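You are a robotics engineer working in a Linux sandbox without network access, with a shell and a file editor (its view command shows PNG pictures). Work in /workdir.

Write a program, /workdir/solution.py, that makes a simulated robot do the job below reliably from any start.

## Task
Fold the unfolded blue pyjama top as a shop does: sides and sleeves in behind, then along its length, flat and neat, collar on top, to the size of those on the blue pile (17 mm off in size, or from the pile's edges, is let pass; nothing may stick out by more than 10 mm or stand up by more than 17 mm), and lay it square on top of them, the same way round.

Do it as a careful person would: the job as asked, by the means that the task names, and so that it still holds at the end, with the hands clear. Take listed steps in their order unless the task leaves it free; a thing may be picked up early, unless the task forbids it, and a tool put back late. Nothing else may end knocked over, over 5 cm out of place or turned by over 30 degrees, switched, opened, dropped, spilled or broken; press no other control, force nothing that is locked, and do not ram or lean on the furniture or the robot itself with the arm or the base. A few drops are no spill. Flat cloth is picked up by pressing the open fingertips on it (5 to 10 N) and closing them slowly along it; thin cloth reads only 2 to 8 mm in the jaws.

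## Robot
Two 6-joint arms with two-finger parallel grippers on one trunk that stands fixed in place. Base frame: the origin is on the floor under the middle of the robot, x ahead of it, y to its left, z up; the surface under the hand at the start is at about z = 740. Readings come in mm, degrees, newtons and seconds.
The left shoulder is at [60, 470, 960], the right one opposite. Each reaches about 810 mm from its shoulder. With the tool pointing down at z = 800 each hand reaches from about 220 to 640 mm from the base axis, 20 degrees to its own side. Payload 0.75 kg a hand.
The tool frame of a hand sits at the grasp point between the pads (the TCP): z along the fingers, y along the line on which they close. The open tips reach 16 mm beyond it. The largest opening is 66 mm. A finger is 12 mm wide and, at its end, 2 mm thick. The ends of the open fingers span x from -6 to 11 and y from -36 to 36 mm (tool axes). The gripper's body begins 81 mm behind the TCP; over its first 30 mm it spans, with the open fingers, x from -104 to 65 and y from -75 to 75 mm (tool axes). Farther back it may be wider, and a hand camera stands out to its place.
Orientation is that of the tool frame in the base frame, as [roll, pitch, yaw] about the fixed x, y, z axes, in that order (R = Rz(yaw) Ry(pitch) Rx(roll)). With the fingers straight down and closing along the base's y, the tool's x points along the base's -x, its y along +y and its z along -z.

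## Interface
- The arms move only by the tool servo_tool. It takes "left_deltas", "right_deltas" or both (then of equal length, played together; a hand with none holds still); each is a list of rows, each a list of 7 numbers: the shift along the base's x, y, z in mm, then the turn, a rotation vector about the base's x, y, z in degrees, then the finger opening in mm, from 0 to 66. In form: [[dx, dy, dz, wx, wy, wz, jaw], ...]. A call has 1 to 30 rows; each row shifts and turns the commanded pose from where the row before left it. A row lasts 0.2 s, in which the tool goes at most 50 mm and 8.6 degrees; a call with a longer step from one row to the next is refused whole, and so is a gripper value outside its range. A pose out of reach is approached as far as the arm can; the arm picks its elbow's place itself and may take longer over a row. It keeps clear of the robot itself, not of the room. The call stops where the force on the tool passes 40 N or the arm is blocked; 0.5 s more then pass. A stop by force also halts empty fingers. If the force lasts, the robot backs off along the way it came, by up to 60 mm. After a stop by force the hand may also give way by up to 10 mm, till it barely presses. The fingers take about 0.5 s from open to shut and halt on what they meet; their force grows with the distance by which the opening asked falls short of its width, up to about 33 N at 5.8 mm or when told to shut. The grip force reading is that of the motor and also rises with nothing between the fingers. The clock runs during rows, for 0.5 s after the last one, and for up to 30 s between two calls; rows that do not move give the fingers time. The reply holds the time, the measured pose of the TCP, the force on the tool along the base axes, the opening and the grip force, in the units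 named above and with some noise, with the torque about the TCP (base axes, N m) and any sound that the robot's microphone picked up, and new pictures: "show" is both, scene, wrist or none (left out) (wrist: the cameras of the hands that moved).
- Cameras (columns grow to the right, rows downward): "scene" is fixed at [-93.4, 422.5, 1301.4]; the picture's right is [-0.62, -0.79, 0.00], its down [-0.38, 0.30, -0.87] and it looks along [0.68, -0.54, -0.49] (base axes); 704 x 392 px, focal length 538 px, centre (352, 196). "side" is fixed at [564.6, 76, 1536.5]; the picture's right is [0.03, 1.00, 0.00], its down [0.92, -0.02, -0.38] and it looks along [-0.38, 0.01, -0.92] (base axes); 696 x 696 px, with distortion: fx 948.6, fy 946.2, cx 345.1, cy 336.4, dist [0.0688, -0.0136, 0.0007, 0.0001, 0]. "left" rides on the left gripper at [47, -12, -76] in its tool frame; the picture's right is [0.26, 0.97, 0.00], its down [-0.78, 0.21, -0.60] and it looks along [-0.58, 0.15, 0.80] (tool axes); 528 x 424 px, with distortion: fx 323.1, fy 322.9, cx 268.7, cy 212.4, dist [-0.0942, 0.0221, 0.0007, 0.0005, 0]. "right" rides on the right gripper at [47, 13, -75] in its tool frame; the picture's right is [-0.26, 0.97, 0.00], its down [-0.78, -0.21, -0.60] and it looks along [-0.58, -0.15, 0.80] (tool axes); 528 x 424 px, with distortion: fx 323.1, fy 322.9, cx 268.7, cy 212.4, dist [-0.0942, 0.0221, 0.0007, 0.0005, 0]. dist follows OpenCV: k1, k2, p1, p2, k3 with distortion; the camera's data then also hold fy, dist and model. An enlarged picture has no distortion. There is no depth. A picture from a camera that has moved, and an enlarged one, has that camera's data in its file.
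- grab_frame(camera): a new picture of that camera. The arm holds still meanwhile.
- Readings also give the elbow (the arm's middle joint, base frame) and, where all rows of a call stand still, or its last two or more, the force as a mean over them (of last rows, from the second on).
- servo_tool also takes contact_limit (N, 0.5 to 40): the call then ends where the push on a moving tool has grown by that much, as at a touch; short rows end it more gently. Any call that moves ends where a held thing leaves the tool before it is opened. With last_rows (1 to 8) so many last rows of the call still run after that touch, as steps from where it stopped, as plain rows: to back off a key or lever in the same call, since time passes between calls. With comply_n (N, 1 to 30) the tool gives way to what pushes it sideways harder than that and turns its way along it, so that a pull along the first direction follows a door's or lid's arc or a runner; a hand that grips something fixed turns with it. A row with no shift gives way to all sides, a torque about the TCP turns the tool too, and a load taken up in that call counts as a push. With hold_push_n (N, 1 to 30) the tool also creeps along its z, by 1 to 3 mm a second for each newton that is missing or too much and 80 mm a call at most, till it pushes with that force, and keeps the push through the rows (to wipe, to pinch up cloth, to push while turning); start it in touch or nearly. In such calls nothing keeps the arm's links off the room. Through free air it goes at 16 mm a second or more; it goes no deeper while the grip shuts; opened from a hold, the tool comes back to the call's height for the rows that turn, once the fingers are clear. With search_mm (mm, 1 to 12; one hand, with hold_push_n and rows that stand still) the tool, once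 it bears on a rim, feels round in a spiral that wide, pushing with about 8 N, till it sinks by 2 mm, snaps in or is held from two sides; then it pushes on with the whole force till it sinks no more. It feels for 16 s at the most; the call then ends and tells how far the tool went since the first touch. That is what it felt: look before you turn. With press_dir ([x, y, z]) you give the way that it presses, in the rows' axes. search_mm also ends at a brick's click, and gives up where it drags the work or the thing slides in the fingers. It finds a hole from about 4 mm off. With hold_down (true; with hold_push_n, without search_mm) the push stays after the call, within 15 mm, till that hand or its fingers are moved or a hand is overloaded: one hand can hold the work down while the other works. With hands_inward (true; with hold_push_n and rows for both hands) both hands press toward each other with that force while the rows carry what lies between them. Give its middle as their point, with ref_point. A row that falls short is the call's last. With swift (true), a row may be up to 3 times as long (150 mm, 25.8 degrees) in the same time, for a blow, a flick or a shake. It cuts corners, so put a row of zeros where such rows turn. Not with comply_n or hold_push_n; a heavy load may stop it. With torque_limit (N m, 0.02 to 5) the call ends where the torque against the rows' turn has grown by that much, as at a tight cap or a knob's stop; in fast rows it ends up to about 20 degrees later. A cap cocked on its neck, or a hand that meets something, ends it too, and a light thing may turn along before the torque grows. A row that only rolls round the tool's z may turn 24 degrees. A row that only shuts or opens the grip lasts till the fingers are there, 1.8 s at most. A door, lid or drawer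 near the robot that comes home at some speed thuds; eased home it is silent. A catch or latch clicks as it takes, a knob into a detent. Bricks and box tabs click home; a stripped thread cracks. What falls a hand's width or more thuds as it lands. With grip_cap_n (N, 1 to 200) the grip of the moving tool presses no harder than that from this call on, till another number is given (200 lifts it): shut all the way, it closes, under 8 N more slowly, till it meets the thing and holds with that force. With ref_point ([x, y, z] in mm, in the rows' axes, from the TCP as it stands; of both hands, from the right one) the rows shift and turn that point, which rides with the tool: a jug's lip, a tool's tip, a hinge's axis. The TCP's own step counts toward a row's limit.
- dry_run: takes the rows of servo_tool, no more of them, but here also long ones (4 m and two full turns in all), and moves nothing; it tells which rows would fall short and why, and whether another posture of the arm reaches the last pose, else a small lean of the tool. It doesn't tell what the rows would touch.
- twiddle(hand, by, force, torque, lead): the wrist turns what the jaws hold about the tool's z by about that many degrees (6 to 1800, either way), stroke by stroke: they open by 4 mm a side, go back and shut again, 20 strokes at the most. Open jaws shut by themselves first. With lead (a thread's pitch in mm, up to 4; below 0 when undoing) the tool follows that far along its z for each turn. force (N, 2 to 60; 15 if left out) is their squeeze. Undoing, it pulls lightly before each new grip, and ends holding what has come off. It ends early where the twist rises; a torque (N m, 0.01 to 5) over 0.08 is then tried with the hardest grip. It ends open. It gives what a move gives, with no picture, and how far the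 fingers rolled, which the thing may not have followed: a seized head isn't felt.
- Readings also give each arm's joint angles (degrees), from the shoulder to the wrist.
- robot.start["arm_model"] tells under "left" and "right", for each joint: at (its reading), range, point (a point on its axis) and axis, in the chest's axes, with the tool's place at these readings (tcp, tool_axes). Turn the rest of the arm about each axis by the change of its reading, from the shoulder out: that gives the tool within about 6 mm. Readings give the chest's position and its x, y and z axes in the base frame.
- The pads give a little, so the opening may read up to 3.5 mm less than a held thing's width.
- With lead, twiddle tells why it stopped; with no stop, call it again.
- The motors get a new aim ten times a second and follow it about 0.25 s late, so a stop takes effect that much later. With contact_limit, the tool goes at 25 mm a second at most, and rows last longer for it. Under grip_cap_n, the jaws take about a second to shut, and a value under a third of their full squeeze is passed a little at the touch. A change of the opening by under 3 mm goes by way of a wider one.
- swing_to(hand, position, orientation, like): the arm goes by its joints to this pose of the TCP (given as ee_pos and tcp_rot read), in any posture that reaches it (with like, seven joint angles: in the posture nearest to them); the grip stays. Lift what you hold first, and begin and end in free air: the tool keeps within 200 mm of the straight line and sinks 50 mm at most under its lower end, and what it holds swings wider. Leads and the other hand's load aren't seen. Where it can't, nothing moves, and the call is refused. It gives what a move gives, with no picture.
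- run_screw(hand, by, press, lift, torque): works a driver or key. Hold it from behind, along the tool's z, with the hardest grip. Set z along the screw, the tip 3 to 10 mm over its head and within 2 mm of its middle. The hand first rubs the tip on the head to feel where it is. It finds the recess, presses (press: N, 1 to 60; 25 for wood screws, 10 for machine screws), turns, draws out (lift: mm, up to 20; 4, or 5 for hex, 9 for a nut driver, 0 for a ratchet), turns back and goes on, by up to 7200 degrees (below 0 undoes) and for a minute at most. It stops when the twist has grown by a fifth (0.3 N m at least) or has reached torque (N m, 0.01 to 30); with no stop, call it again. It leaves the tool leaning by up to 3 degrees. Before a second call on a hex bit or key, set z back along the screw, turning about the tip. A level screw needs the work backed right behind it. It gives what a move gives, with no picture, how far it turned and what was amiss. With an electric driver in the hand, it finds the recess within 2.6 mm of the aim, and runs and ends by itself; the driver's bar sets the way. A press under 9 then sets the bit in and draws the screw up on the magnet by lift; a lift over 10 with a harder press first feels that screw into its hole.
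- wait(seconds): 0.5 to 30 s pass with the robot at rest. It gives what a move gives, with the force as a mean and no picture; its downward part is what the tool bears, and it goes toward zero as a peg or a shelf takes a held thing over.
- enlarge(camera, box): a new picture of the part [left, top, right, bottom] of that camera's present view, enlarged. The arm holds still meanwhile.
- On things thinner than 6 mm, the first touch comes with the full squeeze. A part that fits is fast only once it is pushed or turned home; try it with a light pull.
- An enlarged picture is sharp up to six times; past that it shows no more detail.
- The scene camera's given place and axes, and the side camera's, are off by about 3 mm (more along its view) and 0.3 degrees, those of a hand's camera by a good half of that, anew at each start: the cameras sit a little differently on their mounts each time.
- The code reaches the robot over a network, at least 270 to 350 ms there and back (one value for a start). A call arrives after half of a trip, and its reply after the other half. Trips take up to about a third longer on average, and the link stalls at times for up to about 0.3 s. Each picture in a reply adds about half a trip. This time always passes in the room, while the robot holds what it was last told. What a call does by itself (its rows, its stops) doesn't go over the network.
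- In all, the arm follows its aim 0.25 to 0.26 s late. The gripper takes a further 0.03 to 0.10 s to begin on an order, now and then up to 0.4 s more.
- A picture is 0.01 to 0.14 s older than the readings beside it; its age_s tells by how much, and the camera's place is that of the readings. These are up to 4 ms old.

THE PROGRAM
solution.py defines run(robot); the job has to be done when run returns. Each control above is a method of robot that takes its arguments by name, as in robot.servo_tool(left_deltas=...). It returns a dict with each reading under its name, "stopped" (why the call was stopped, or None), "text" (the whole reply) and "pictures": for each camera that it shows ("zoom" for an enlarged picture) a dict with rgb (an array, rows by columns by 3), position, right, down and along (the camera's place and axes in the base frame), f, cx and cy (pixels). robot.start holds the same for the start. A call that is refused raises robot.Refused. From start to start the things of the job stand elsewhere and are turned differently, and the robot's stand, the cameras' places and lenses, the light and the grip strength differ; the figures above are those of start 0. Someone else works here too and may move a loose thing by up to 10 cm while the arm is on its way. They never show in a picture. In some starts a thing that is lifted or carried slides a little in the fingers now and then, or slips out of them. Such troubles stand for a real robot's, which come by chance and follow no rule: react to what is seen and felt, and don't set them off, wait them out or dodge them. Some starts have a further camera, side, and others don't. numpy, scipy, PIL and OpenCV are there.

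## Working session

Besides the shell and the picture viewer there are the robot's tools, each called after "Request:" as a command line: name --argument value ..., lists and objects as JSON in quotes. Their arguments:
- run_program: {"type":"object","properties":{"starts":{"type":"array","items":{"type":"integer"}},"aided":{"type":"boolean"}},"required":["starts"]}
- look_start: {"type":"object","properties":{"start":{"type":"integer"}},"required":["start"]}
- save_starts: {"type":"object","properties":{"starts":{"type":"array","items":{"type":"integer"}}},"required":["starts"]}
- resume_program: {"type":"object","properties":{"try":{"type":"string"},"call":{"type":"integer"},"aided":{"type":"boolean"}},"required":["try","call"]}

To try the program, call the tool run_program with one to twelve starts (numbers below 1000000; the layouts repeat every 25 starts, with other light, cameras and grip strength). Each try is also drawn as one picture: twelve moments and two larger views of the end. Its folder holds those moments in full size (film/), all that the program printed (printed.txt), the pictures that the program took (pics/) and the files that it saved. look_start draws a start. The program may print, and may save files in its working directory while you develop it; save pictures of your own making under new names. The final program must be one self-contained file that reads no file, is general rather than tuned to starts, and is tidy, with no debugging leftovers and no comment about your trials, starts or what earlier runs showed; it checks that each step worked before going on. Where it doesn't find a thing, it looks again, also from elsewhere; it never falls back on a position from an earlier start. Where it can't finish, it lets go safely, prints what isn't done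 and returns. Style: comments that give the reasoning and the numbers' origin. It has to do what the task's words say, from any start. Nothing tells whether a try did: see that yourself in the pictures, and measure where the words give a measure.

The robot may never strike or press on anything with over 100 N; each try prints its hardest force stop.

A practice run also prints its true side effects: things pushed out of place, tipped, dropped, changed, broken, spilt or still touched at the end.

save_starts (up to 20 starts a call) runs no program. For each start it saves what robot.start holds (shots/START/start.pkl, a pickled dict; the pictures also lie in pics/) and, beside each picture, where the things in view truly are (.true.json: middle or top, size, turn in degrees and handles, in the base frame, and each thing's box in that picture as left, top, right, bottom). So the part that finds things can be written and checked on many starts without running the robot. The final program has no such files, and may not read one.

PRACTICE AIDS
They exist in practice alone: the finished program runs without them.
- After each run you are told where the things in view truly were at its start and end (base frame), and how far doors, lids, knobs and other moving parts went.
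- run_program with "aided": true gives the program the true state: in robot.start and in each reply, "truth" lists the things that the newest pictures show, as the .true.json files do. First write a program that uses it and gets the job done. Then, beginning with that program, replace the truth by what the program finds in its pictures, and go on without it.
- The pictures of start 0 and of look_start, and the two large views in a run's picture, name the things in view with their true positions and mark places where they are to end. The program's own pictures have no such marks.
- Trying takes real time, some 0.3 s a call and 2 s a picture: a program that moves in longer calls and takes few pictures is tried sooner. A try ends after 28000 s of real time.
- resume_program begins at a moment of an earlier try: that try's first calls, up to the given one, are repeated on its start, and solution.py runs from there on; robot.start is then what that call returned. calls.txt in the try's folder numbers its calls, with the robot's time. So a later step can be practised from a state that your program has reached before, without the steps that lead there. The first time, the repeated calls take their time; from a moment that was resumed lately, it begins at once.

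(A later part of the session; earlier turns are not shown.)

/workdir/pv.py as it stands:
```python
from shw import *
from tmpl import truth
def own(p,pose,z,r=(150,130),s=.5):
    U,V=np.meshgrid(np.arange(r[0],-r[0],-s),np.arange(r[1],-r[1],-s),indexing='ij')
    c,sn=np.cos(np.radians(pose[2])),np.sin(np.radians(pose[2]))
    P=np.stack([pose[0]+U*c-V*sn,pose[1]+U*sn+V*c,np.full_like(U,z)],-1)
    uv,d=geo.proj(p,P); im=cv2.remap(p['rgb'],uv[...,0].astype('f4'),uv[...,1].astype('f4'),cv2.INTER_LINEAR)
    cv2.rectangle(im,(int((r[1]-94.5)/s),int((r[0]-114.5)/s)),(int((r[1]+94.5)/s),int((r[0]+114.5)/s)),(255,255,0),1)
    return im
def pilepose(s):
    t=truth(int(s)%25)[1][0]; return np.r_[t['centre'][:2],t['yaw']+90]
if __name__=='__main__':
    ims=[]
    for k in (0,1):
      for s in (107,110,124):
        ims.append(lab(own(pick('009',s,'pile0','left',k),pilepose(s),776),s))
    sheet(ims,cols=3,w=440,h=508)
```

```bash
cd /workdir && cat ev4.py && python3 ev4.py 043 | tail -14; cut -c1-110 runs/043_start985/calls.txt | sed -n 18,62p; cut -c1-110 runs/043_start979/calls.txt | sed -n 40,62p
```

```text
# ev4.py run [starts]: for runs without a log. Last picture top-down in the frame of the pile as seen before (raw camera pose)
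import sys,glob,json,cv2,numpy as np
from pv import own,lab,sheet
g={}; exec(open('final_027.py').read(),g)
def pic(f):
    p=json.load(open(f[:-4]+'.json')); p['rgb']=cv2.imread(f)[:,:,::-1].copy(); return p
def pile_in(p,p0):
    eyes=g['Eyes'](dict(pictures={'cam':p0}),{}); views=eyes.views(dict(pictures={'cam':p}))
    rough=g['search'](eyes,views,g['pile_outline'](np.zeros(4)),np.array([[100,-600],[900,-600],[900,215],[100,215.]])); fits=[]
    for about in (0,180):
        pile,m=eyes.fit(views,g['pile_outline'],[*(rough+[0,0,about]),0],[20,20,8,3],gates=(25,15,10,6,4,3,2.5)); fits.append((g['coverage'](g['pile_outline'](pile),m),pile))
    return max(fits,key=lambda f:f[0])[1]
if __name__=='__main__':
  run=sys.argv[1]; ims=[]
  for d in sorted(glob.glob(f'runs/{run}_start*')):
    s=d.split('start')[1]
    if sys.argv[2:] and s not in sys.argv[2:]: continue
    fs=sorted(glob.glob(d+'/pics/*_left.png')); P=[pic(f) for f in fs]; last=P[-1]
    before=[p for p in P[1:-1] if np.linalg.norm(np.subtract(p['position'],last['position']))<25]
    # the latest look from there before the top was brought
    k=[i for i,p in enumerate(P) if any(p is q for q in before)]; first=P[k[1]] if len(k)>1 and k[0]<6 else P[k[0]]
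    pile=pile_in(first,P[0]); ims.append(lab(own(last,pile[:3],797,r=(150,130)),s))
  sheet(ims,cols=min(4,len(ims)),w=380,h=438)
18 42.2 s servo_tool
19 43.6 s servo_tool
20 46.7 s servo_tool
21 47.5 s grab_frame
22 50.0 s servo_tool
23 51.4 s servo_tool
24 53.4 s servo_tool
25 56.2 s servo_tool
26 57.9 s servo_tool
27 59.3 s servo_tool
28 60.8 s servo_tool
29 63.3 s servo_tool
30 66.5 s servo_tool
31 68.3 s servo_tool
32 69.8 s servo_tool
33 72.8 s servo_tool
34 74.4 s servo_tool
35 75.2 s grab_frame
36 77.7 s servo_tool
37 79.1 s servo_tool
38 80.9 s servo_tool
39 83.7 s servo_tool
40 85.3 s servo_tool
41 87.3 s servo_tool
42 88.6 s servo_tool
43 90.0 s servo_tool
44 92.4 s servo_tool
45 93.3 s grab_frame
46 95.7 s servo_tool
47 97.1 s servo_tool
48 98.9 s servo_tool
49 101.7 s servo_tool
50 103.3 s servo_tool
51 106.4 s servo_tool
52 108.2 s servo_tool
53 109.6 s servo_tool
54 112.3 s servo_tool
55 113.9 s servo_tool
56 114.7 s grab_frame
57 119.2 s servo_tool
58 120.6 s servo_tool
59 122.6 s servo_tool
60 125.4 s servo_tool
61 127.1 s servo_tool
62 129.6 s servo_tool
40 90.4 s servo_tool
41 92.2 s servo_tool
42 94.0 s servo_tool
43 97.0 s servo_tool
44 102.4 s servo_tool
45 103.2 s grab_frame
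46 106.1 s servo_tool
47 107.5 s servo_tool
48 110.0 s servo_tool
49 111.7 s servo_tool
50 114.3 s servo_tool
51 115.2 s grab_frame
52 116.8 s servo_tool
53 119.5 s servo_tool
54 123.0 s servo_tool
55 124.5 s servo_tool
56 126.5 s servo_tool
57 129.3 s servo_tool
58 131.8 s servo_tool
59 133.5 s servo_tool
60 135.9 s servo_tool
61 138.5 s servo_tool
62 138.8 s grab_frame
```

View /workdir/pics/a.png

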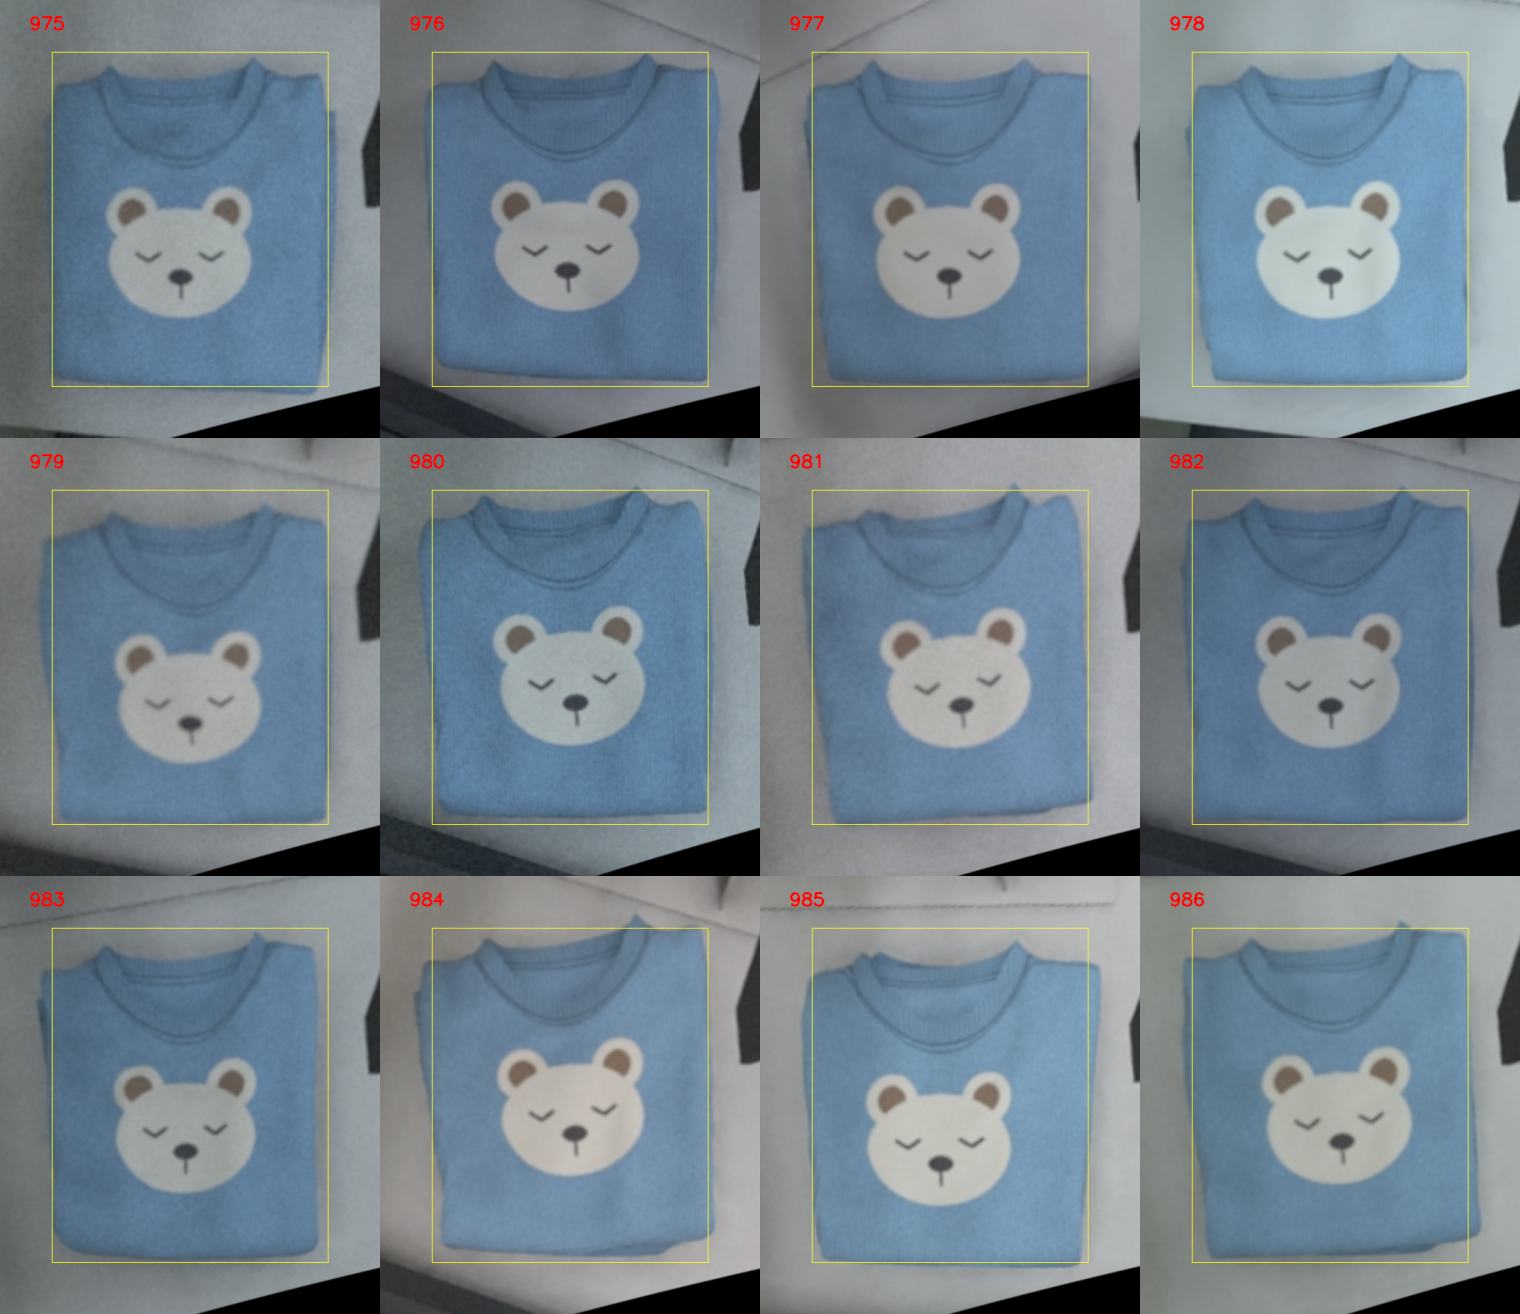

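Request:
run_program --starts '[987,988,989,990,991,992,993,994,995,996,997,998]'

```text
start 987: the program ran to its end; ended at 169 s after 76 calls; force stops 0; side effects: none; picture: runs/044_start987/film.png
truly, at the start (base frame, mm): unfolded blue pyjama top middle [409.0, -23.0, 742.0], its own corners (two of the hem, then the upper outer ends) [[626.0, 163.0, 742.0], [654.0, -169.0, 742.0], [315.0, -284.0, 743.0], [273.0, 219.0, 743.0]], the middle of its top edge [207.0, -40.0, 742.0], 100% lying open; folded blue pyjama top middle [327.0, 446.0, 771.0], turned -105.0 degrees; folded blue pyjama top middle [325.0, 448.0, 750.0], turned -107.0 degrees
truly, at the end (base frame, mm): unfolded blue pyjama top middle [320.0, 447.0, 793.0], its own corners (two of the hem, then the upper outer ends) [[423.0, 508.0, 787.0], [395.0, 362.0, 787.0], [372.0, 476.0, 794.0], [339.0, 393.0, 798.0]], the middle of its top edge [422.0, 415.0, 784.0], 28% lying open; folded blue pyjama top middle [327.0, 446.0, 771.0], turned -105.0 degrees; folded blue pyjama top middle [325.0, 448.0, 750.0], turned -107.0 degrees; parcel leaflet middle [591.0, 470.0, 873.0], turned 90.0 degrees
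truly, parts that move: small brown box back top flap turns from 90 (shut) to 0 (open) degrees: 0 at the start, 0 to 0 on the way, 0 at the end; small brown box right top flap turns from 90 (shut) to 0 (open) degrees: -0 at the start, -0 to -0 on the way, -0 at the end; small brown box front top flap turns from 90 (shut) to 0 (open) degrees: 0 at the start, 0 to 0 on the way, 0 at the end; small brown box left top flap turns from 90 (shut) to 0 (open) degrees: 0 at the start, 0 to 0 on the way, 0 at the end; small brown box back wall turns from 90 (shut) to 0 (open) degrees: 178 at the start, 178 to 178 on the way, 178 at the end; small brown box left wall turns from 90 (shut) to 0 (open) degrees: 2 at the start, 2 to 2 on the way, 2 at the end; small brown box back bottom flap turns from 90 (shut) to 0 (open) degrees: 0 at the start, 0 to 0 on the way, 0 at the end; small brown box left bottom flap turns from 90 (shut) to 0 (open) degrees: 0 at the start, 0 to 0 on the way, 0 at the end
The folded top lies on the pile: it measures 222 by 193 mm, its edges within 6 mm of the pile's.

start 988: the program ran to its end; ended at 172 s after 76 calls; force stops 0; side effects: none; picture: runs/044_start988/film.png
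truly, at the start (base frame, mm): unfolded blue pyjama top middle [432.0, -38.0, 742.0], its own corners (two of the hem, then the upper outer ends) [[629.0, 168.0, 742.0], [690.0, -159.0, 742.0], [365.0, -307.0, 743.0], [273.0, 189.0, 743.0]], the middle of its top edge [233.0, -76.0, 742.0], 100% lying open; folded blue pyjama top middle [342.0, 403.0, 771.0], turned -95.0 degrees; folded blue pyjama top middle [340.0, 402.0, 750.0], turned -97.0 degrees; parcel leaflet middle [591.0, 470.0, 873.0], turned 90.0 degrees
truly, at the end (base frame, mm): unfolded blue pyjama top middle [335.0, 405.0, 794.0], its own corners (two of the hem, then the upper outer ends) [[416.0, 471.0, 784.0], [413.0, 321.0, 787.0], [382.0, 457.0, 801.0], [359.0, 358.0, 788.0]], the middle of its top edge [436.0, 397.0, 783.0], 27% lying open; folded blue pyjama top middle [342.0, 403.0, 771.0], turned -95.0 degrees; folded blue pyjama top middle [340.0, 402.0, 750.0], turned -97.0 degrees; parcel leaflet middle [591.0, 470.0, 873.0], turned 90.0 degrees
truly, parts that move: small brown box back top flap turns from 90 (shut) to 0 (open) degrees: 0 at the start, 0 to 0 on the way, 0 at the end; small brown box right top flap turns from 90 (shut) to 0 (open) degrees: -0 at the start, -0 to -0 on the way, -0 at the end; small brown box front top flap turns from 90 (shut) to 0 (open) degrees: 0 at the start, 0 to 0 on the way, 0 at the end; small brown box back wall turns from 90 (shut) to 0 (open) degrees: 178 at the start, 178 to 178 on the way, 178 at the end; small brown box left top flap turns from 90 (shut) to 0 (open) degrees: 0 at the start, 0 to 0 on the way, 0 at the end; small brown box left wall turns from 90 (shut) to 0 (open) degrees: 2 at the start, 2 to 2 on the way, 2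 at the end; small brown box back bottom flap turns from 90 (shut) to 0 (open) degrees: 0 at the start, 0 to 0 on the way, 0 at the end
The folded top lies on the pile: it measures 220 by 185 mm, its edges within 4 mm of the pile's.

start 989: the program ran to its end; ended at 168 s after 76 calls; force stops 0; side effects: none; picture: runs/044_start989/film.png
truly, at the start (base frame, mm): unfolded blue pyjama top middle [474.0, -83.0, 742.0], its own corners (two of the hem, then the upper outer ends) [[715.0, 70.0, 742.0], [695.0, -262.0, 742.0], [345.0, -328.0, 743.0], [374.0, 176.0, 743.0]], the middle of its top edge [271.0, -71.0, 742.0], 100% lying open; folded blue pyjama top middle [348.0, 359.0, 771.0], turned -86.0 degrees; folded blue pyjama top middle [349.0, 364.0, 750.0], turned -88.0 degrees
truly, at the end (base frame, mm): unfolded blue pyjama top middle [343.0, 362.0, 795.0], its own corners (two of the hem, then the upper outer ends) [[416.0, 450.0, 791.0], [441.0, 305.0, 788.0], [377.0, 419.0, 798.0], [328.0, 372.0, 786.0]], the middle of its top edge [451.0, 367.0, 786.0], 28% lying open; folded blue pyjama top middle [348.0, 359.0, 771.0], turned -86.0 degrees; folded blue pyjama top middle [349.0, 364.0, 750.0], turned -88.0 degrees; parcel leaflet middle [641.0, 420.0, 873.0], turned 90.0 degrees
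truly, parts that move: small brown box back top flap turns from 90 (shut) to 0 (open) degrees: 0 at the start, 0 to 0 on the way, 0 at the end; small brown box front top flap turns from 90 (shut) to 0 (open) degrees: 0 at the start, 0 to 0 on the way, 0 at the end; small brown box right top flap turns from 90 (shut) to 0 (open) degrees: -0 at the start, -0 to -0 on the way, -0 at the end; small brown box left top flap turns from 90 (shut) to 0 (open) degrees: 0 at the start, 0 to 0 on the way, 0 at the end; small brown box back wall turns from 90 (shut) to 0 (open) degrees: 178 at the start, 178 to 178 on the way, 178 at the end; small brown box left wall turns from 90 (shut) to 0 (open) degrees: 2 at the start, 2 to 2 on the way, 2 at the end; small brown box back bottom flap turns from 90 (shut) to 0 (open) degrees: 0 at the start, 0 to 0 on the way, 0 at the end
The folded top lies on the pile: it measures 225 by 187 mm, its edges within 6 mm of the pile's.

start 990: the program ran to its end; ended at 187 s after 86 calls; force stops 0; side effects: none; picture: runs/044_start990/film.png
truly, at the start (base frame, mm): unfolded blue pyjama top middle [429.0, -21.0, 742.0], its own corners (two of the hem, then the upper outer ends) [[633.0, 178.0, 742.0], [683.0, -151.0, 742.0], [353.0, -288.0, 743.0], [277.0, 211.0, 743.0]], the middle of its top edge [228.0, -52.0, 742.0], 100% lying open; folded blue pyjama top middle [330.0, 440.0, 771.0], turned -83.0 degrees; folded blue pyjama top middle [330.0, 447.0, 750.0], turned -85.0 degrees
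truly, at the end (base frame, mm): unfolded blue pyjama top middle [322.0, 436.0, 794.0], its own corners (two of the hem, then the upper outer ends) [[372.0, 507.0, 783.0], [424.0, 378.0, 787.0], [353.0, 486.0, 805.0], [351.0, 384.0, 797.0]], the middle of its top edge [418.0, 461.0, 783.0], 26% lying open; folded blue pyjama top middle [330.0, 440.0, 771.0], turned -83.0 degrees; folded blue pyjama top middle [330.0, 447.0, 750.0], turned -85.0 degrees; parcel leaflet middle [591.0, 470.0, 873.0], turned 90.0 degrees
truly, parts that move: small brown box back top flap turns from 90 (shut) to 0 (open) degrees: 0 at the start, 0 to 0 on the way, 0 at the end; small brown box right top flap turns from 90 (shut) to 0 (open) degrees: -0 at the start, -0 to -0 on the way, -0 at the end; small brown box front top flap turns from 90 (shut) to 0 (open) degrees: 0 at the start, 0 to 0 on the way, 0 at the end; small brown box back wall turns from 90 (shut) to 0 (open) degrees: 178 at the start, 178 to 178 on the way, 178 at the end; small brown box left top flap turns from 90 (shut) to 0 (open) degrees: 0 at the start, 0 to 0 on the way, 0 at the end; small brown box left wall turns from 90 (shut) to 0 (open) degrees: 2 at the start, 2 to 2 on the way, 2 at the end; small brown box back bottom flap turns from 90 (shut) to 0 (open) degrees: 0 at the start, 0 to 0 on the way, 0 at the end; small brown box left bottom flap turns from 90 (shut) to 0 (open) degrees: 0 at the start, 0 to 0 on the way, 0 at the end
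The folded top lies on the pile: it measures 216 by 186 mm, its edges within 6 mm of the pile's.

start 991: the program ran to its end; ended at 176 s after 76 calls; force stops 0; side effects: none; picture: runs/044_start991/film.png
truly, at the start (base frame, mm): unfolded blue pyjama top middle [432.0, 18.0, 742.0], its own corners (two of the hem, then the upper outer ends) [[633.0, 220.0, 742.0], [688.0, -109.0, 742.0], [360.0, -250.0, 743.0], [278.0, 248.0, 743.0]], the middle of its top edge [232.0, -15.0, 742.0], 100% lying open; folded blue pyjama top middle [329.0, 463.0, 771.0], turned -109.0 degrees; folded blue pyjama top middle [327.0, 468.0, 750.0], turned -111.0 degrees
truly, at the end (base frame, mm): unfolded blue pyjama top middle [318.0, 475.0, 792.0], its own corners (two of the hem, then the upper outer ends) [[416.0, 499.0, 787.0], [371.0, 373.0, 787.0], [377.0, 501.0, 793.0], [323.0, 418.0, 792.0]], the middle of its top edge [422.0, 430.0, 783.0], 29% lying open; folded blue pyjama top middle [329.0, 463.0, 771.0], turned -109.0 degrees; folded blue pyjama top middle [327.0, 468.0, 750.0], turned -111.0 degrees; parcel leaflet middle [592.0, 520.0, 873.0], turned 90.0 degrees
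truly, parts that move: small brown box back top flap turns from 90 (shut) to 0 (open) degrees: 0 at the start, 0 to 0 on the way, 0 at the end; small brown box front top flap turns from 90 (shut) to 0 (open) degrees: 0 at the start, 0 to 0 on the way, 0 at the end; small brown box right top flap turns from 90 (shut) to 0 (open) degrees: -0 at the start, -0 to -0 on the way, -0 at the end; small brown box left top flap turns from 90 (shut) to 0 (open) degrees: 0 at the start, 0 to 0 on the way, 0 at the end; small brown box back wall turns from 90 (shut) to 0 (open) degrees: 178 at the start, 178 to 178 on the way, 178 at the end; small brown box left wall turns from 90 (shut) to 0 (open) degrees: 2 at the start, 2 to 2 on the way, 2 at the end; small brown box back bottom flap turns from 90 (shut) to 0 (open) degrees: 0 at the start, 0 to 0 on the way, 0 at the end; small brown box left bottom flap turns from 90 (shut) to 0 (open) degrees: 0 at the start, 0 to 0 on the way, 0 at the end
The folded top lies on the pile: it measures 226 by 187 mm, its edges within 10 mm of the pile's.

start 992: the program ran to its end; ended at 173 s after 76 calls; force stops 0; side effects: none; picture: runs/044_start992/film.png
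truly, at the start (base frame, mm): unfolded blue pyjama top middle [423.0, -19.0, 742.0], its own corners (two of the hem, then the upper outer ends) [[626.0, 181.0, 742.0], [677.0, -148.0, 742.0], [348.0, -286.0, 743.0], [271.0, 212.0, 743.0]], the middle of its top edge [223.0, -50.0, 742.0], 100% lying open; folded blue pyjama top middle [336.0, 408.0, 771.0], turned -94.0 degrees; folded blue pyjama top middle [335.0, 408.0, 750.0], turned -96.0 degrees; parcel leaflet middle [591.0, 470.0, 873.0], turned 90.0 degrees
truly, at the end (base frame, mm): unfolded blue pyjama top middle [331.0, 414.0, 794.0], its own corners (two of the hem, then the upper outer ends) [[406.0, 482.0, 787.0], [414.0, 338.0, 788.0], [374.0, 465.0, 799.0], [351.0, 365.0, 792.0]], the middle of its top edge [440.0, 406.0, 783.0], 27% lying open; folded blue pyjama top middle [336.0, 408.0, 771.0], turned -94.0 degrees; folded blue pyjama top middle [335.0, 408.0, 750.0], turned -96.0 degrees; parcel leaflet middle [591.0, 470.0, 873.0], turned 90.0 degrees
truly, parts that move: small brown box back top flap turns from 90 (shut) to 0 (open) degrees: 0 at the start, 0 to 0 on the way, 0 at the end; small brown box right top flap turns from 90 (shut) to 0 (open) degrees: -0 at the start, -0 to -0 on the way, -0 at the end; small brown box front top flap turns from 90 (shut) to 0 (open) degrees: 0 at the start, 0 to 0 on the way, 0 at the end; small brown box left top flap turns from 90 (shut) to 0 (open) degrees: 0 at the start, 0 to 0 on the way, 0 at the end; small brown box left wall turns from 90 (shut) to 0 (open) degrees: 2 at the start, 2 to 2 on the way, 2 at the end; small brown box back wall turns from 90 (shut) to 0 (open) degrees: 178 at the start, 178 to 178 on the way, 178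 at the end; small brown box back bottom flap turns from 90 (shut) to 0 (open) degrees: 0 at the start, 0 to 0 on the way, 0 at the end; small brown box left bottom flap turns from 90 (shut) to 0 (open) degrees: 0 at the start, 0 to 0 on the way, 0 at the end
The folded top lies on the pile: it measures 224 by 186 mm, its edges within 4 mm of the pile's.

start 993: the program ran to its end; ended at 115 s after 57 calls; force stops 0; side effects: none; picture: runs/044_start993/film.png
truly, at the start (base frame, mm): unfolded blue pyjama top middle [432.0, -21.0, 742.0], its own corners (two of the hem, then the upper outer ends) [[661.0, 148.0, 742.0], [665.0, -185.0, 742.0], [322.0, -274.0, 742.0], [314.0, 230.0, 743.0]], the middle of its top edge [229.0, -24.0, 742.0], 100% lying open; folded blue pyjama top middle [344.0, 369.0, 771.0], turned -88.0 degrees; folded blue pyjama top middle [343.0, 373.0, 750.0], turned -90.0 degrees; parcel leaflet middle [591.0, 470.0, 873.0], turned 90.0 degrees
truly, at the end (base frame, mm): unfolded blue pyjama top middle [378.0, -42.0, 753.0], its own corners (two of the hem, then the upper outer ends) [[623.0, 23.0, 742.0], [469.0, -16.0, 748.0], [282.0, 15.0, 780.0], [328.0, -61.0, 768.0]], the middle of its top edge [271.0, -143.0, 746.0], 39% lying open; folded blue pyjama top middle [344.0, 369.0, 771.0], turned -88.0 degrees
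truly, parts that move: small brown box back top flap turns from 90 (shut) to 0 (open) degrees: 0 at the start, 0 to 0 on the way, 0 at the end; small brown box right top flap turns from 90 (shut) to 0 (open) degrees: -0 at the start, -0 to -0 on the way, -0 at the end; small brown box front top flap turns from 90 (shut) to 0 (open) degrees: 0 at the start, 0 to 0 on the way, 0 at the end; small brown box left top flap turns from 90 (shut) to 0 (open) degrees: 0 at the start, 0 to 0 on the way, 0 at the end; small brown box back wall turns from 90 (shut) to 0 (open) degrees: 178 at the start, 178 to 178 on the way, 178 at the end; small brown box left wall turns from 90 (shut) to 0 (open) degrees: 2 at the start, 2 to 2 on the way, 2 at the end; small brown box back bottom flap turns from 90 (shut) to 0 (open) degrees: 0 at the start, 0 to 0 on the way, 0 at the end; small brown box left bottom flap turns from 90 (shut) to 0 (open) degrees: 0 at the start, 0 to 0 on the way, 0 at the end
Not done: folding the sides in; folding along the length; laying the top square on the pile (the top with its sides folded is not to be seen lying flat).

start 994: the program ran to its end; ended at 181 s after 82 calls; force stops 0; side effects: none; picture: runs/044_start994/film.png
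truly, at the start (base frame, mm): unfolded blue pyjama top middle [441.0, -62.0, 742.0], its own corners (two of the hem, then the upper outer ends) [[645.0, 137.0, 742.0], [695.0, -192.0, 742.0], [365.0, -329.0, 743.0], [289.0, 170.0, 743.0]], the middle of its top edge [240.0, -93.0, 742.0], 100% lying open; folded blue pyjama top middle [394.0, 370.0, 771.0], turned -95.0 degrees; folded blue pyjama top middle [392.0, 369.0, 750.0], turned -98.0 degrees
truly, at the end (base frame, mm): unfolded blue pyjama top middle [382.0, 376.0, 793.0], its own corners (two of the hem, then the upper outer ends) [[475.0, 444.0, 789.0], [464.0, 292.0, 787.0], [429.0, 423.0, 796.0], [405.0, 335.0, 786.0]], the middle of its top edge [490.0, 377.0, 783.0], 28% lying open; folded blue pyjama top middle [394.0, 370.0, 771.0], turned -95.0 degrees; folded blue pyjama top middle [392.0, 369.0, 750.0], turned -98.0 degrees; parcel leaflet middle [641.0, 420.0, 873.0], turned 90.0 degrees
truly, parts that move: small brown box left top flap turns from 90 (shut) to 0 (open) degrees: 0 at the start, 0 to 0 on the way, 0 at the end; small brown box front top flap turns from 90 (shut) to 0 (open) degrees: 0 at the start, 0 to 0 on the way, 0 at the end; small brown box back top flap turns from 90 (shut) to 0 (open) degrees: 0 at the start, 0 to 0 on the way, 0 at the end; small brown box right top flap turns from 90 (shut) to 0 (open) degrees: -0 at the start, -0 to -0 on the way, -0 at the end; small brown box back wall turns from 90 (shut) to 0 (open) degrees: 178 at the start, 178 to 178 on the way, 178 at the end; small brown box left wall turns from 90 (shut) to 0 (open) degrees: 2 at the start, 2 to 2 on the way, 2 at the end; small brown box back bottom flap turns from 90 (shut)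 to 0 (open) degrees: 0 at the start, 0 to 0 on the way, 0 at the end; small brown box left bottom flap turns from 90 (shut) to 0 (open) degrees: 0 at the start, 0 to 0 on the way, 0 at the end
The folded top lies on the pile: it measures 223 by 193 mm, its edges within 11 mm of the pile's.

start 995: the program ran to its end; ended at 167 s after 76 calls; force stops 0; side effects: none; picture: runs/044_start995/film.png
truly, at the start (base frame, mm): unfolded blue pyjama top middle [415.0, -1.0, 742.0], its own corners (two of the hem, then the upper outer ends) [[627.0, 190.0, 742.0], [663.0, -142.0, 742.0], [328.0, -264.0, 743.0], [274.0, 238.0, 743.0]], the middle of its top edge [213.0, -22.0, 742.0], 100% lying open; folded blue pyjama top middle [326.0, 378.0, 771.0], turned -93.0 degrees; folded blue pyjama top middle [324.0, 378.0, 750.0], turned -96.0 degrees; parcel leaflet middle [591.0, 470.0, 873.0], turned 90.0 degrees
truly, at the end (base frame, mm): unfolded blue pyjama top middle [316.0, 377.0, 794.0], its own corners (two of the hem, then the upper outer ends) [[398.0, 451.0, 783.0], [398.0, 299.0, 787.0], [360.0, 420.0, 795.0], [318.0, 357.0, 786.0]], the middle of its top edge [426.0, 372.0, 783.0], 28% lying open; folded blue pyjama top middle [326.0, 378.0, 771.0], turned -93.0 degrees; folded blue pyjama top middle [324.0, 378.0, 750.0], turned -96.0 degrees; parcel leaflet middle [591.0, 470.0, 873.0], turned 90.0 degrees
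truly, parts that move: small brown box back top flap turns from 90 (shut) to 0 (open) degrees: 0 at the start, 0 to 0 on the way, 0 at the end; small brown box right top flap turns from 90 (shut) to 0 (open) degrees: -0 at the start, -0 to -0 on the way, -0 at the end; small brown box front top flap turns from 90 (shut) to 0 (open) degrees: 0 at the start, 0 to 0 on the way, 0 at the end; small brown box left top flap turns from 90 (shut) to 0 (open) degrees: 0 at the start, 0 to 0 on the way, 0 at the end; small brown box back wall turns from 90 (shut) to 0 (open) degrees: 178 at the start, 178 to 178 on the way, 178 at the end; small brown box left wall turns from 90 (shut) to 0 (open) degrees: 2 at the start, 2 to 2 on the way, 2 at the end; small brown box back bottom flap turns from 90 (shut) to 0 (open) degrees: 0 at the start, 0 to 0 on the way, 0 at the end
The folded top lies on the pile: it measures 222 by 194 mm, its edges within 7 mm of the pile's.

start 996: the program ran to its end; ended at 177 s after 76 calls; force stops 0; side effects: none; picture: runs/044_start996/film.png
truly, at the start (base frame, mm): unfolded blue pyjama top middle [418.0, -24.0, 742.0], its own corners (two of the hem, then the upper outer ends) [[615.0, 182.0, 742.0], [676.0, -145.0, 742.0], [351.0, -293.0, 743.0], [259.0, 203.0, 743.0]], the middle of its top edge [219.0, -62.0, 742.0], 100% lying open; folded blue pyjama top middle [326.0, 403.0, 771.0], turned -81.0 degrees; folded blue pyjama top middle [326.0, 411.0, 750.0], turned -84.0 degrees; parcel leaflet middle [591.0, 470.0, 873.0], turned 90.0 degrees
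truly, at the end (base frame, mm): unfolded blue pyjama top middle [318.0, 404.0, 793.0], its own corners (two of the hem, then the upper outer ends) [[383.0, 492.0, 788.0], [418.0, 353.0, 787.0], [346.0, 461.0, 798.0], [353.0, 361.0, 797.0]], the middle of its top edge [428.0, 417.0, 783.0], 27% lying open; folded blue pyjama top middle [326.0, 403.0, 771.0], turned -81.0 degrees; folded blue pyjama top middle [326.0, 411.0, 750.0], turned -84.0 degrees; parcel leaflet middle [591.0, 470.0, 873.0], turned 90.0 degrees
truly, parts that move: small brown box back top flap turns from 90 (shut) to 0 (open) degrees: 0 at the start, 0 to 0 on the way, 0 at the end; small brown box right top flap turns from 90 (shut) to 0 (open) degrees: -0 at the start, -0 to -0 on the way, -0 at the end; small brown box front top flap turns from 90 (shut) to 0 (open) degrees: 0 at the start, 0 to 0 on the way, 0 at the end; small brown box left top flap turns from 90 (shut) to 0 (open) degrees: 0 at the start, 0 to 0 on the way, 0 at the end; small brown box left wall turns from 90 (shut) to 0 (open) degrees: 2 at the start, 2 to 2 on the way, 2 at the end; small brown box back wall turns from 90 (shut) to 0 (open) degrees: 178 at the start, 178 to 178 on the way, 178 at the end
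The folded top lies on the pile: it measures 224 by 185 mm, its edges within 4 mm of the pile's.

start 997: the program ran to its end; ended at 177 s after 76 calls; force stops 0; side effects: none; picture: runs/044_start997/film.png
truly, at the start (base frame, mm): unfolded blue pyjama top middle [413.0, -42.0, 742.0], its own corners (two of the hem, then the upper outer ends) [[635.0, 138.0, 742.0], [653.0, -195.0, 742.0], [312.0, -300.0, 743.0], [285.0, 204.0, 743.0]], the middle of its top edge [210.0, -53.0, 742.0], 100% lying open; folded blue pyjama top middle [337.0, 385.0, 771.0], turned -84.0 degrees; folded blue pyjama top middle [337.0, 392.0, 750.0], turned -86.0 degrees
truly, at the end (base frame, mm): unfolded blue pyjama top middle [327.0, 389.0, 793.0], its own corners (two of the hem, then the upper outer ends) [[393.0, 465.0, 787.0], [415.0, 335.0, 786.0], [363.0, 447.0, 798.0], [366.0, 335.0, 798.0]], the middle of its top edge [437.0, 411.0, 783.0], 27% lying open; folded blue pyjama top middle [337.0, 385.0, 771.0], turned -84.0 degrees; folded blue pyjama top middle [337.0, 392.0, 750.0], turned -86.0 degrees; parcel leaflet middle [591.0, 470.0, 873.0], turned 90.0 degrees
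truly, parts that move: small brown box back top flap turns from 90 (shut) to 0 (open) degrees: 0 at the start, 0 to 0 on the way, 0 at the end; small brown box right top flap turns from 90 (shut) to 0 (open) degrees: -0 at the start, -0 to -0 on the way, -0 at the end; small brown box left top flap turns from 90 (shut) to 0 (open) degrees: 0 at the start, 0 to 0 on the way, 0 at the end; small brown box front top flap turns from 90 (shut) to 0 (open) degrees: 0 at the start, 0 to 0 on the way, 0 at the end; small brown box back wall turns from 90 (shut) to 0 (open) degrees: 178 at the start, 178 to 178 on the way, 178 at the end; small brown box left wall turns from 90 (shut) to 0 (open) degrees: 2 at the start, 2 to 2 on the way, 2 at the end; small brown box back bottom flap turns from 90 (shut) to 0 (open) degrees: 0 at the start, 0 to 0 on the way, 0 at the end; small brown box left bottom flap turns from 90 (shut) to 0 (open) degrees: 0 at the start, 0 to 0 on the way, 0 at the end
The folded top lies on the pile: it measures 226 by 184 mm, its edges within 7 mm of the pile's.

start 998: the program ran to its end; ended at 174 s after 76 calls; force stops 0; side effects: none; picture: runs/044_start998/film.png
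truly, at the start (base frame, mm): unfolded blue pyjama top middle [445.0, -57.0, 742.0], its own corners (two of the hem, then the upper outer ends) [[656.0, 135.0, 742.0], [694.0, -196.0, 742.0], [359.0, -320.0, 743.0], [302.0, 181.0, 743.0]], the middle of its top edge [243.0, -80.0, 742.0], 100% lying open; folded blue pyjama top middle [354.0, 350.0, 771.0], turned -87.0 degrees; folded blue pyjama top middle [354.0, 354.0, 750.0], turned -90.0 degrees
truly, at the end (base frame, mm): unfolded blue pyjama top middle [343.0, 354.0, 793.0], its own corners (two of the hem, then the upper outer ends) [[417.0, 432.0, 790.0], [432.0, 279.0, 787.0], [383.0, 406.0, 797.0], [373.0, 305.0, 789.0]], the middle of its top edge [453.0, 367.0, 783.0], 28% lying open; folded blue pyjama top middle [354.0, 350.0, 771.0], turned -87.0 degrees; folded blue pyjama top middle [354.0, 354.0, 750.0], turned -90.0 degrees; parcel leaflet middle [641.0, 420.0, 873.0], turned 90.0 degrees
truly, parts that move: small brown box front top flap turns from 90 (shut) to 0 (open) degrees: 0 at the start, 0 to 0 on the way, 0 at the end; small brown box back top flap turns from 90 (shut) to 0 (open) degrees: 0 at the start, 0 to 0 on the way, 0 at the end; small brown box right top flap turns from 90 (shut) to 0 (open) degrees: -0 at the start, -0 to -0 on the way, -0 at the end; small brown box back wall turns from 90 (shut) to 0 (open) degrees: 178 at the start, 178 to 178 on the way, 178 at the end; small brown box left top flap turns from 90 (shut) to 0 (open) degrees: 0 at the start, 0 to 0 on the way, 0 at the end; small brown box left wall turns from 90 (shut) to 0 (open) degrees: 2 at the start, 2 to 2 on the way, 2 at the end; small brown box back bottom flap turns from 90 (shut)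 to 0 (open) degrees: 0 at the start, 0 to 0 on the way, 0 at the end
The folded top lies on the pile: it measures 227 by 194 mm, its edges within 8 mm of the pile's.
```

View /workdir/runs/043_start985/film.png

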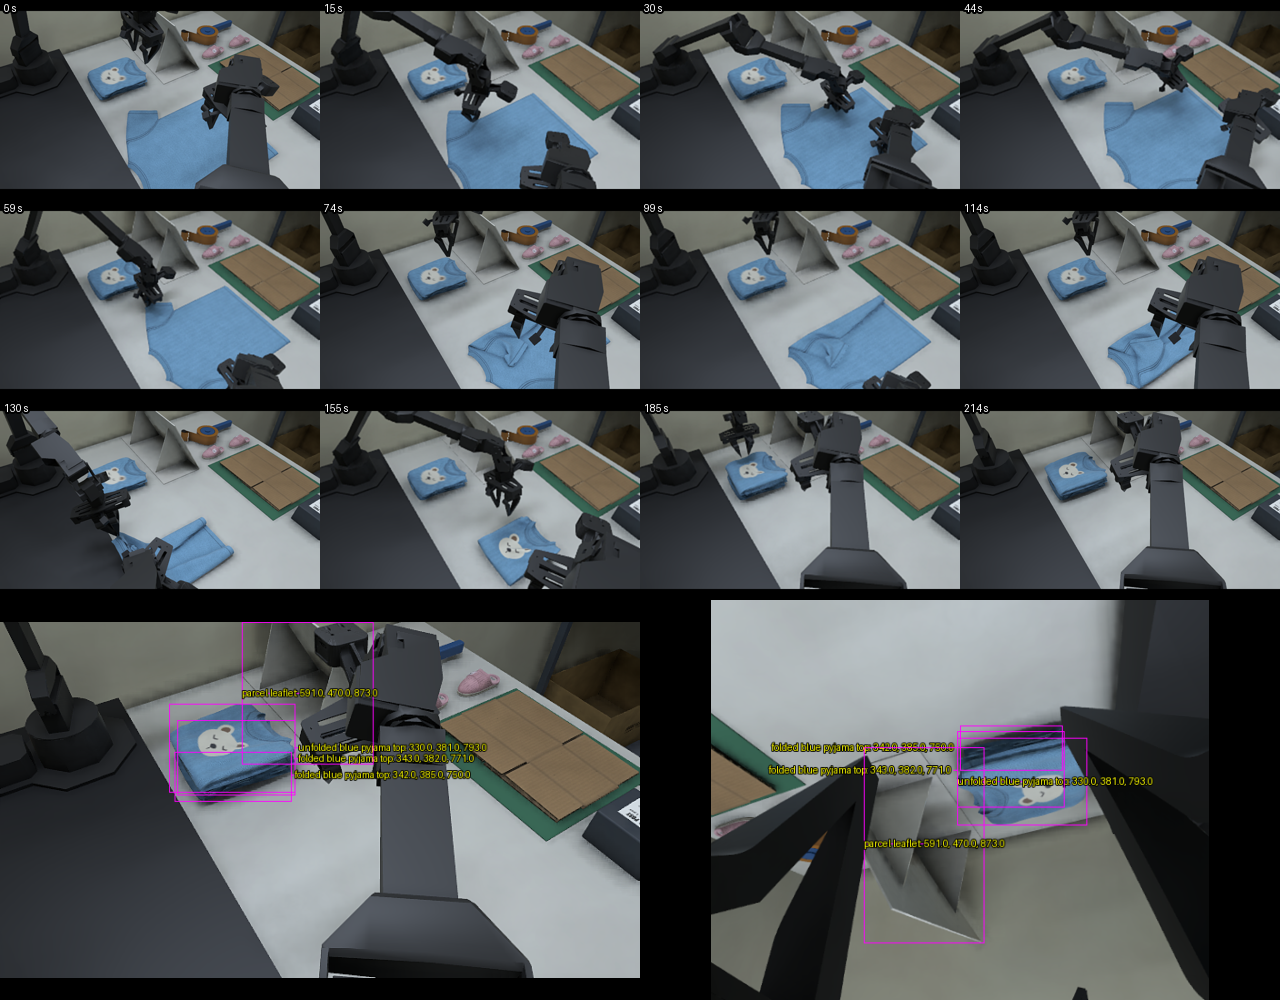

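```bash
cd /workdir && cat runs/044_start993/calls.txt | tr '\n' ';' | sed 's/servo_tool//g' ; ls runs/044_start993/pics/*.png | xargs -n1 basename | tr '\n' ' '
```

```text
1 2.2 s ;2 5.2 s ;3 7.5 s ;4 10.8 s ;5 14.2 s ;6 16.2 s ;7 19.2 s ;8 20.6 s ;9 23.2 s ;10 24.0 s grab_frame;11 27.0 s ;12 29.0 s ;13 31.6 s ;14 33.0 s ;15 35.8 s ;16 36.6 s grab_frame;17 39.0 s ;18 40.4 s ;19 42.4 s ;20 45.2 s ;21 46.8 s ;22 50.0 s ;23 51.8 s ;24 53.2 s ;25 55.8 s ;26 59.0 s ;27 60.8 s ;28 62.2 s ;29 65.5 s ;30 67.1 s ;31 67.9 s grab_frame;32 70.3 s ;33 71.7 s ;34 73.5 s ;35 76.3 s ;36 77.9 s ;37 80.3 s ;38 82.1 s ;39 83.5 s ;40 86.2 s ;41 87.8 s ;42 88.6 s grab_frame;43 91.0 s ;44 92.4 s ;45 94.2 s ;46 97.0 s ;47 98.6 s ;48 101.0 s ;49 102.4 s ;50 103.8 s ;51 106.2 s ;52 107.8 s ;53 108.7 s grab_frame;54 110.8 s ;55 111.6 s grab_frame;56 113.5 s ;57 114.7 s ;000_left.png 000_right.png 000_scene.png 000_side.png 001_left.png 001_right.png 002_left.png 002_right.png 004_left.png 004_right.png 005_left.png 007_left.png 007_right.png 007_scene.png 012_left.png 012_right.png 012_scene.png 013_side.png 014_left.png 014_right.png 014_scene.png 019_left.png 019_right.png 019_scene.png 020_side.png 022_left.png 022_right.png 038_left.png 038_right.png 038_scene.png 039_side.png 041_right.png 052_left.png 052_right.png 052_scene.png 053_side.png 055_right.png 065_left.png 065_right.png 065_scene.png 066_side.png 067_left.png 067_right.png 067_scene.png 068_side.png 
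```

View /workdir/runs/044_start993/film.png

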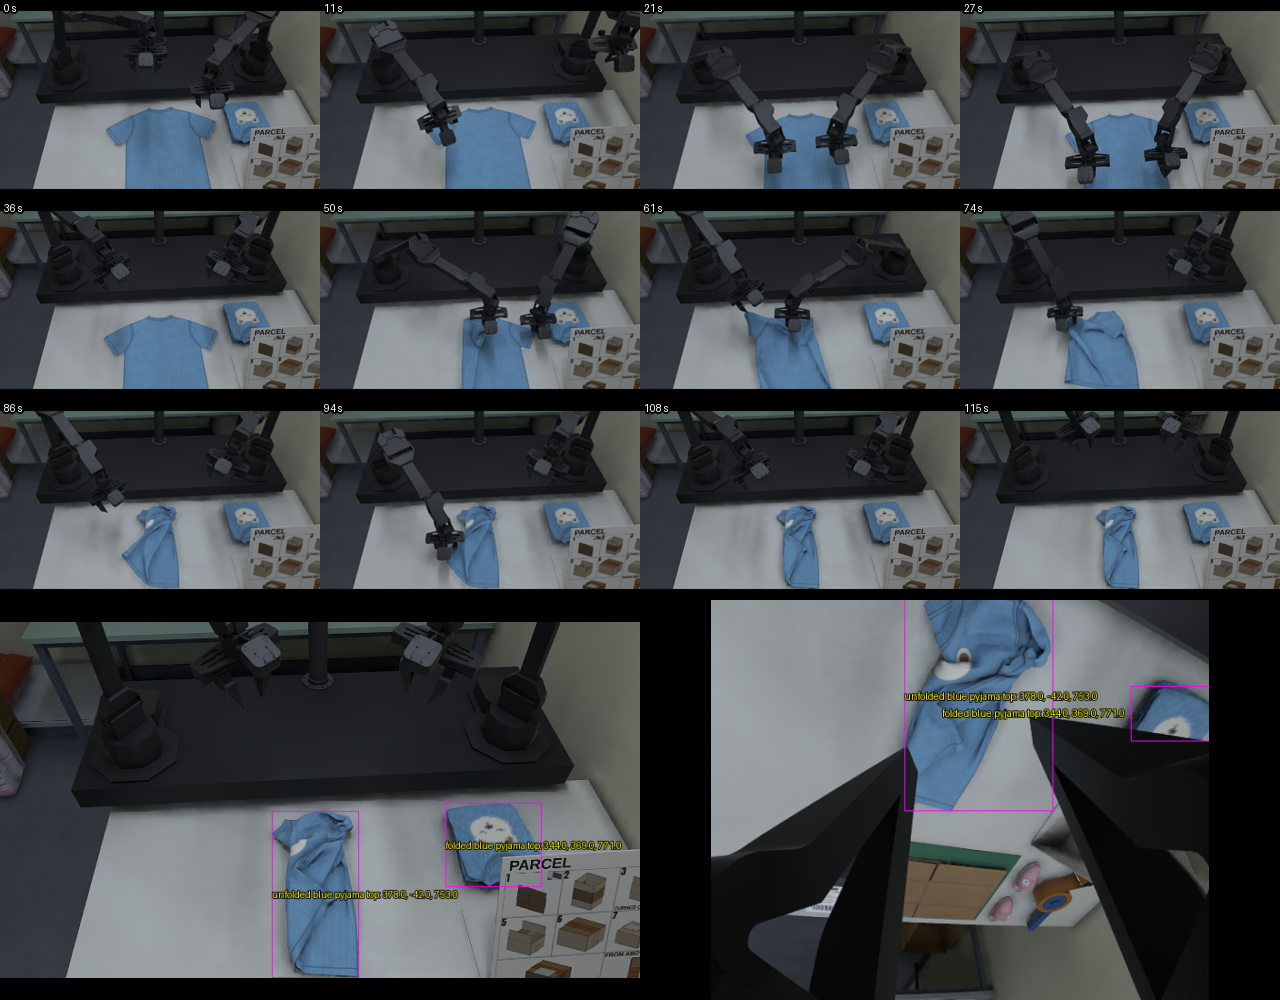

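```bash
cd /workdir && cat t_snag.py | head -40; cat mk.sh; ls dev; cat dev/spy.py 2>/dev/null | head -70; ls runs/044_start993/film
```

```text
import glob,re,numpy as np
np.set_printoptions(precision=2,suppress=True,linewidth=200)
P=re.compile(r'\| ([lr]) \[([^\]]*)\] e=\[([^\]]*)\] F=\[([^\]]*)\] gap=(-?[\d.]+)')
def hands(x): return {h:(np.array(p.split(),float),np.array(e.split(),float),np.array(f.split(),float),float(g)) for h,p,e,f,g in P.findall(x)}
R=[];names=[]
for d in sorted(glob.glob('runs/0[123][0-9]_start*')):
    if d[5:8]<'014': continue
    try: L=open(d+'/log.txt').read().split('\n')
    except: continue
    C=[x for x in L if x.startswith('#')]
    # snags: cloth high while all hands are open
    gaps={'l':66,'r':66}
    for i,x in enumerate(L):
        if x.startswith('#'):
            cur=x
            for h,v in hands(x).items(): gaps[h]=v[3]
        m=re.search(r'top ([\d.]+) open',x)
        if m and min(gaps.values())>20 and float(m[1])>(790 if not re.search(r'stack|pile|pat|put_down|open3|t_\d|inspect|survey2|hover|down|press|up2|sweep|open2',cur) else 850): print(d[5:],cur[:50],m[1]); break
    k=[i for i,x in enumerate(C) if ' close |' in x]
    if not k: continue
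    k=k[0]; a,b,c=hands(C[k-2]),hands(C[k-1]),hands(C[k])
    for h in c:
        if h in a and h in b: R.append([c[h][3],h=='r',a[h][0][2],b[h][0][2],c[h][0][2],b[h][2][2],c[h][2][2],*(b[h][0]-a[h][0])[:2]*[1,1 if h=='l' else -1],*(c[h][0]-b[h][0])[:2]*[1,1 if h=='l' else -1]]); names.append(d[5:]+h)
R=np.array(R); print('gap right zdown zpress zclose Fp Fc dxp dyp dxc dyc'); print(R.mean(0)); print(R.std(0)); print(np.corrcoef(R.T)[0])
for i in np.argsort(R[:,0])[:14]: print(names[i],R[i])
#!/bin/bash
cd /workdir; cat dev/p1_arm.py dev/p2_vision.py dev/p3_shapes.py dev/p4_motion.py $(for f in "$@"; do echo dev/$f.py; done) dev/dbg.py > solution.py; python3 -m py_compile solution.py; date
cal.pkl
dbg.py
e1.py
e2.py
e3.py
e4.py
e5.py
e6.py
e7.py
e8.py
e9.py
kin.py
lib0.py
p1_arm.py
p2_vision.py
p3_shapes.py
p4_motion.py
p5_task.py
t1.py
t2.py
var.py
00_0s.png
01_11s.png
02_21s.png
03_27s.png
04_36s.png
05_50s.png
06_61s.png
07_74s.png
08_86s.png
09_94s.png
10_108s.png
11_115s.png
```

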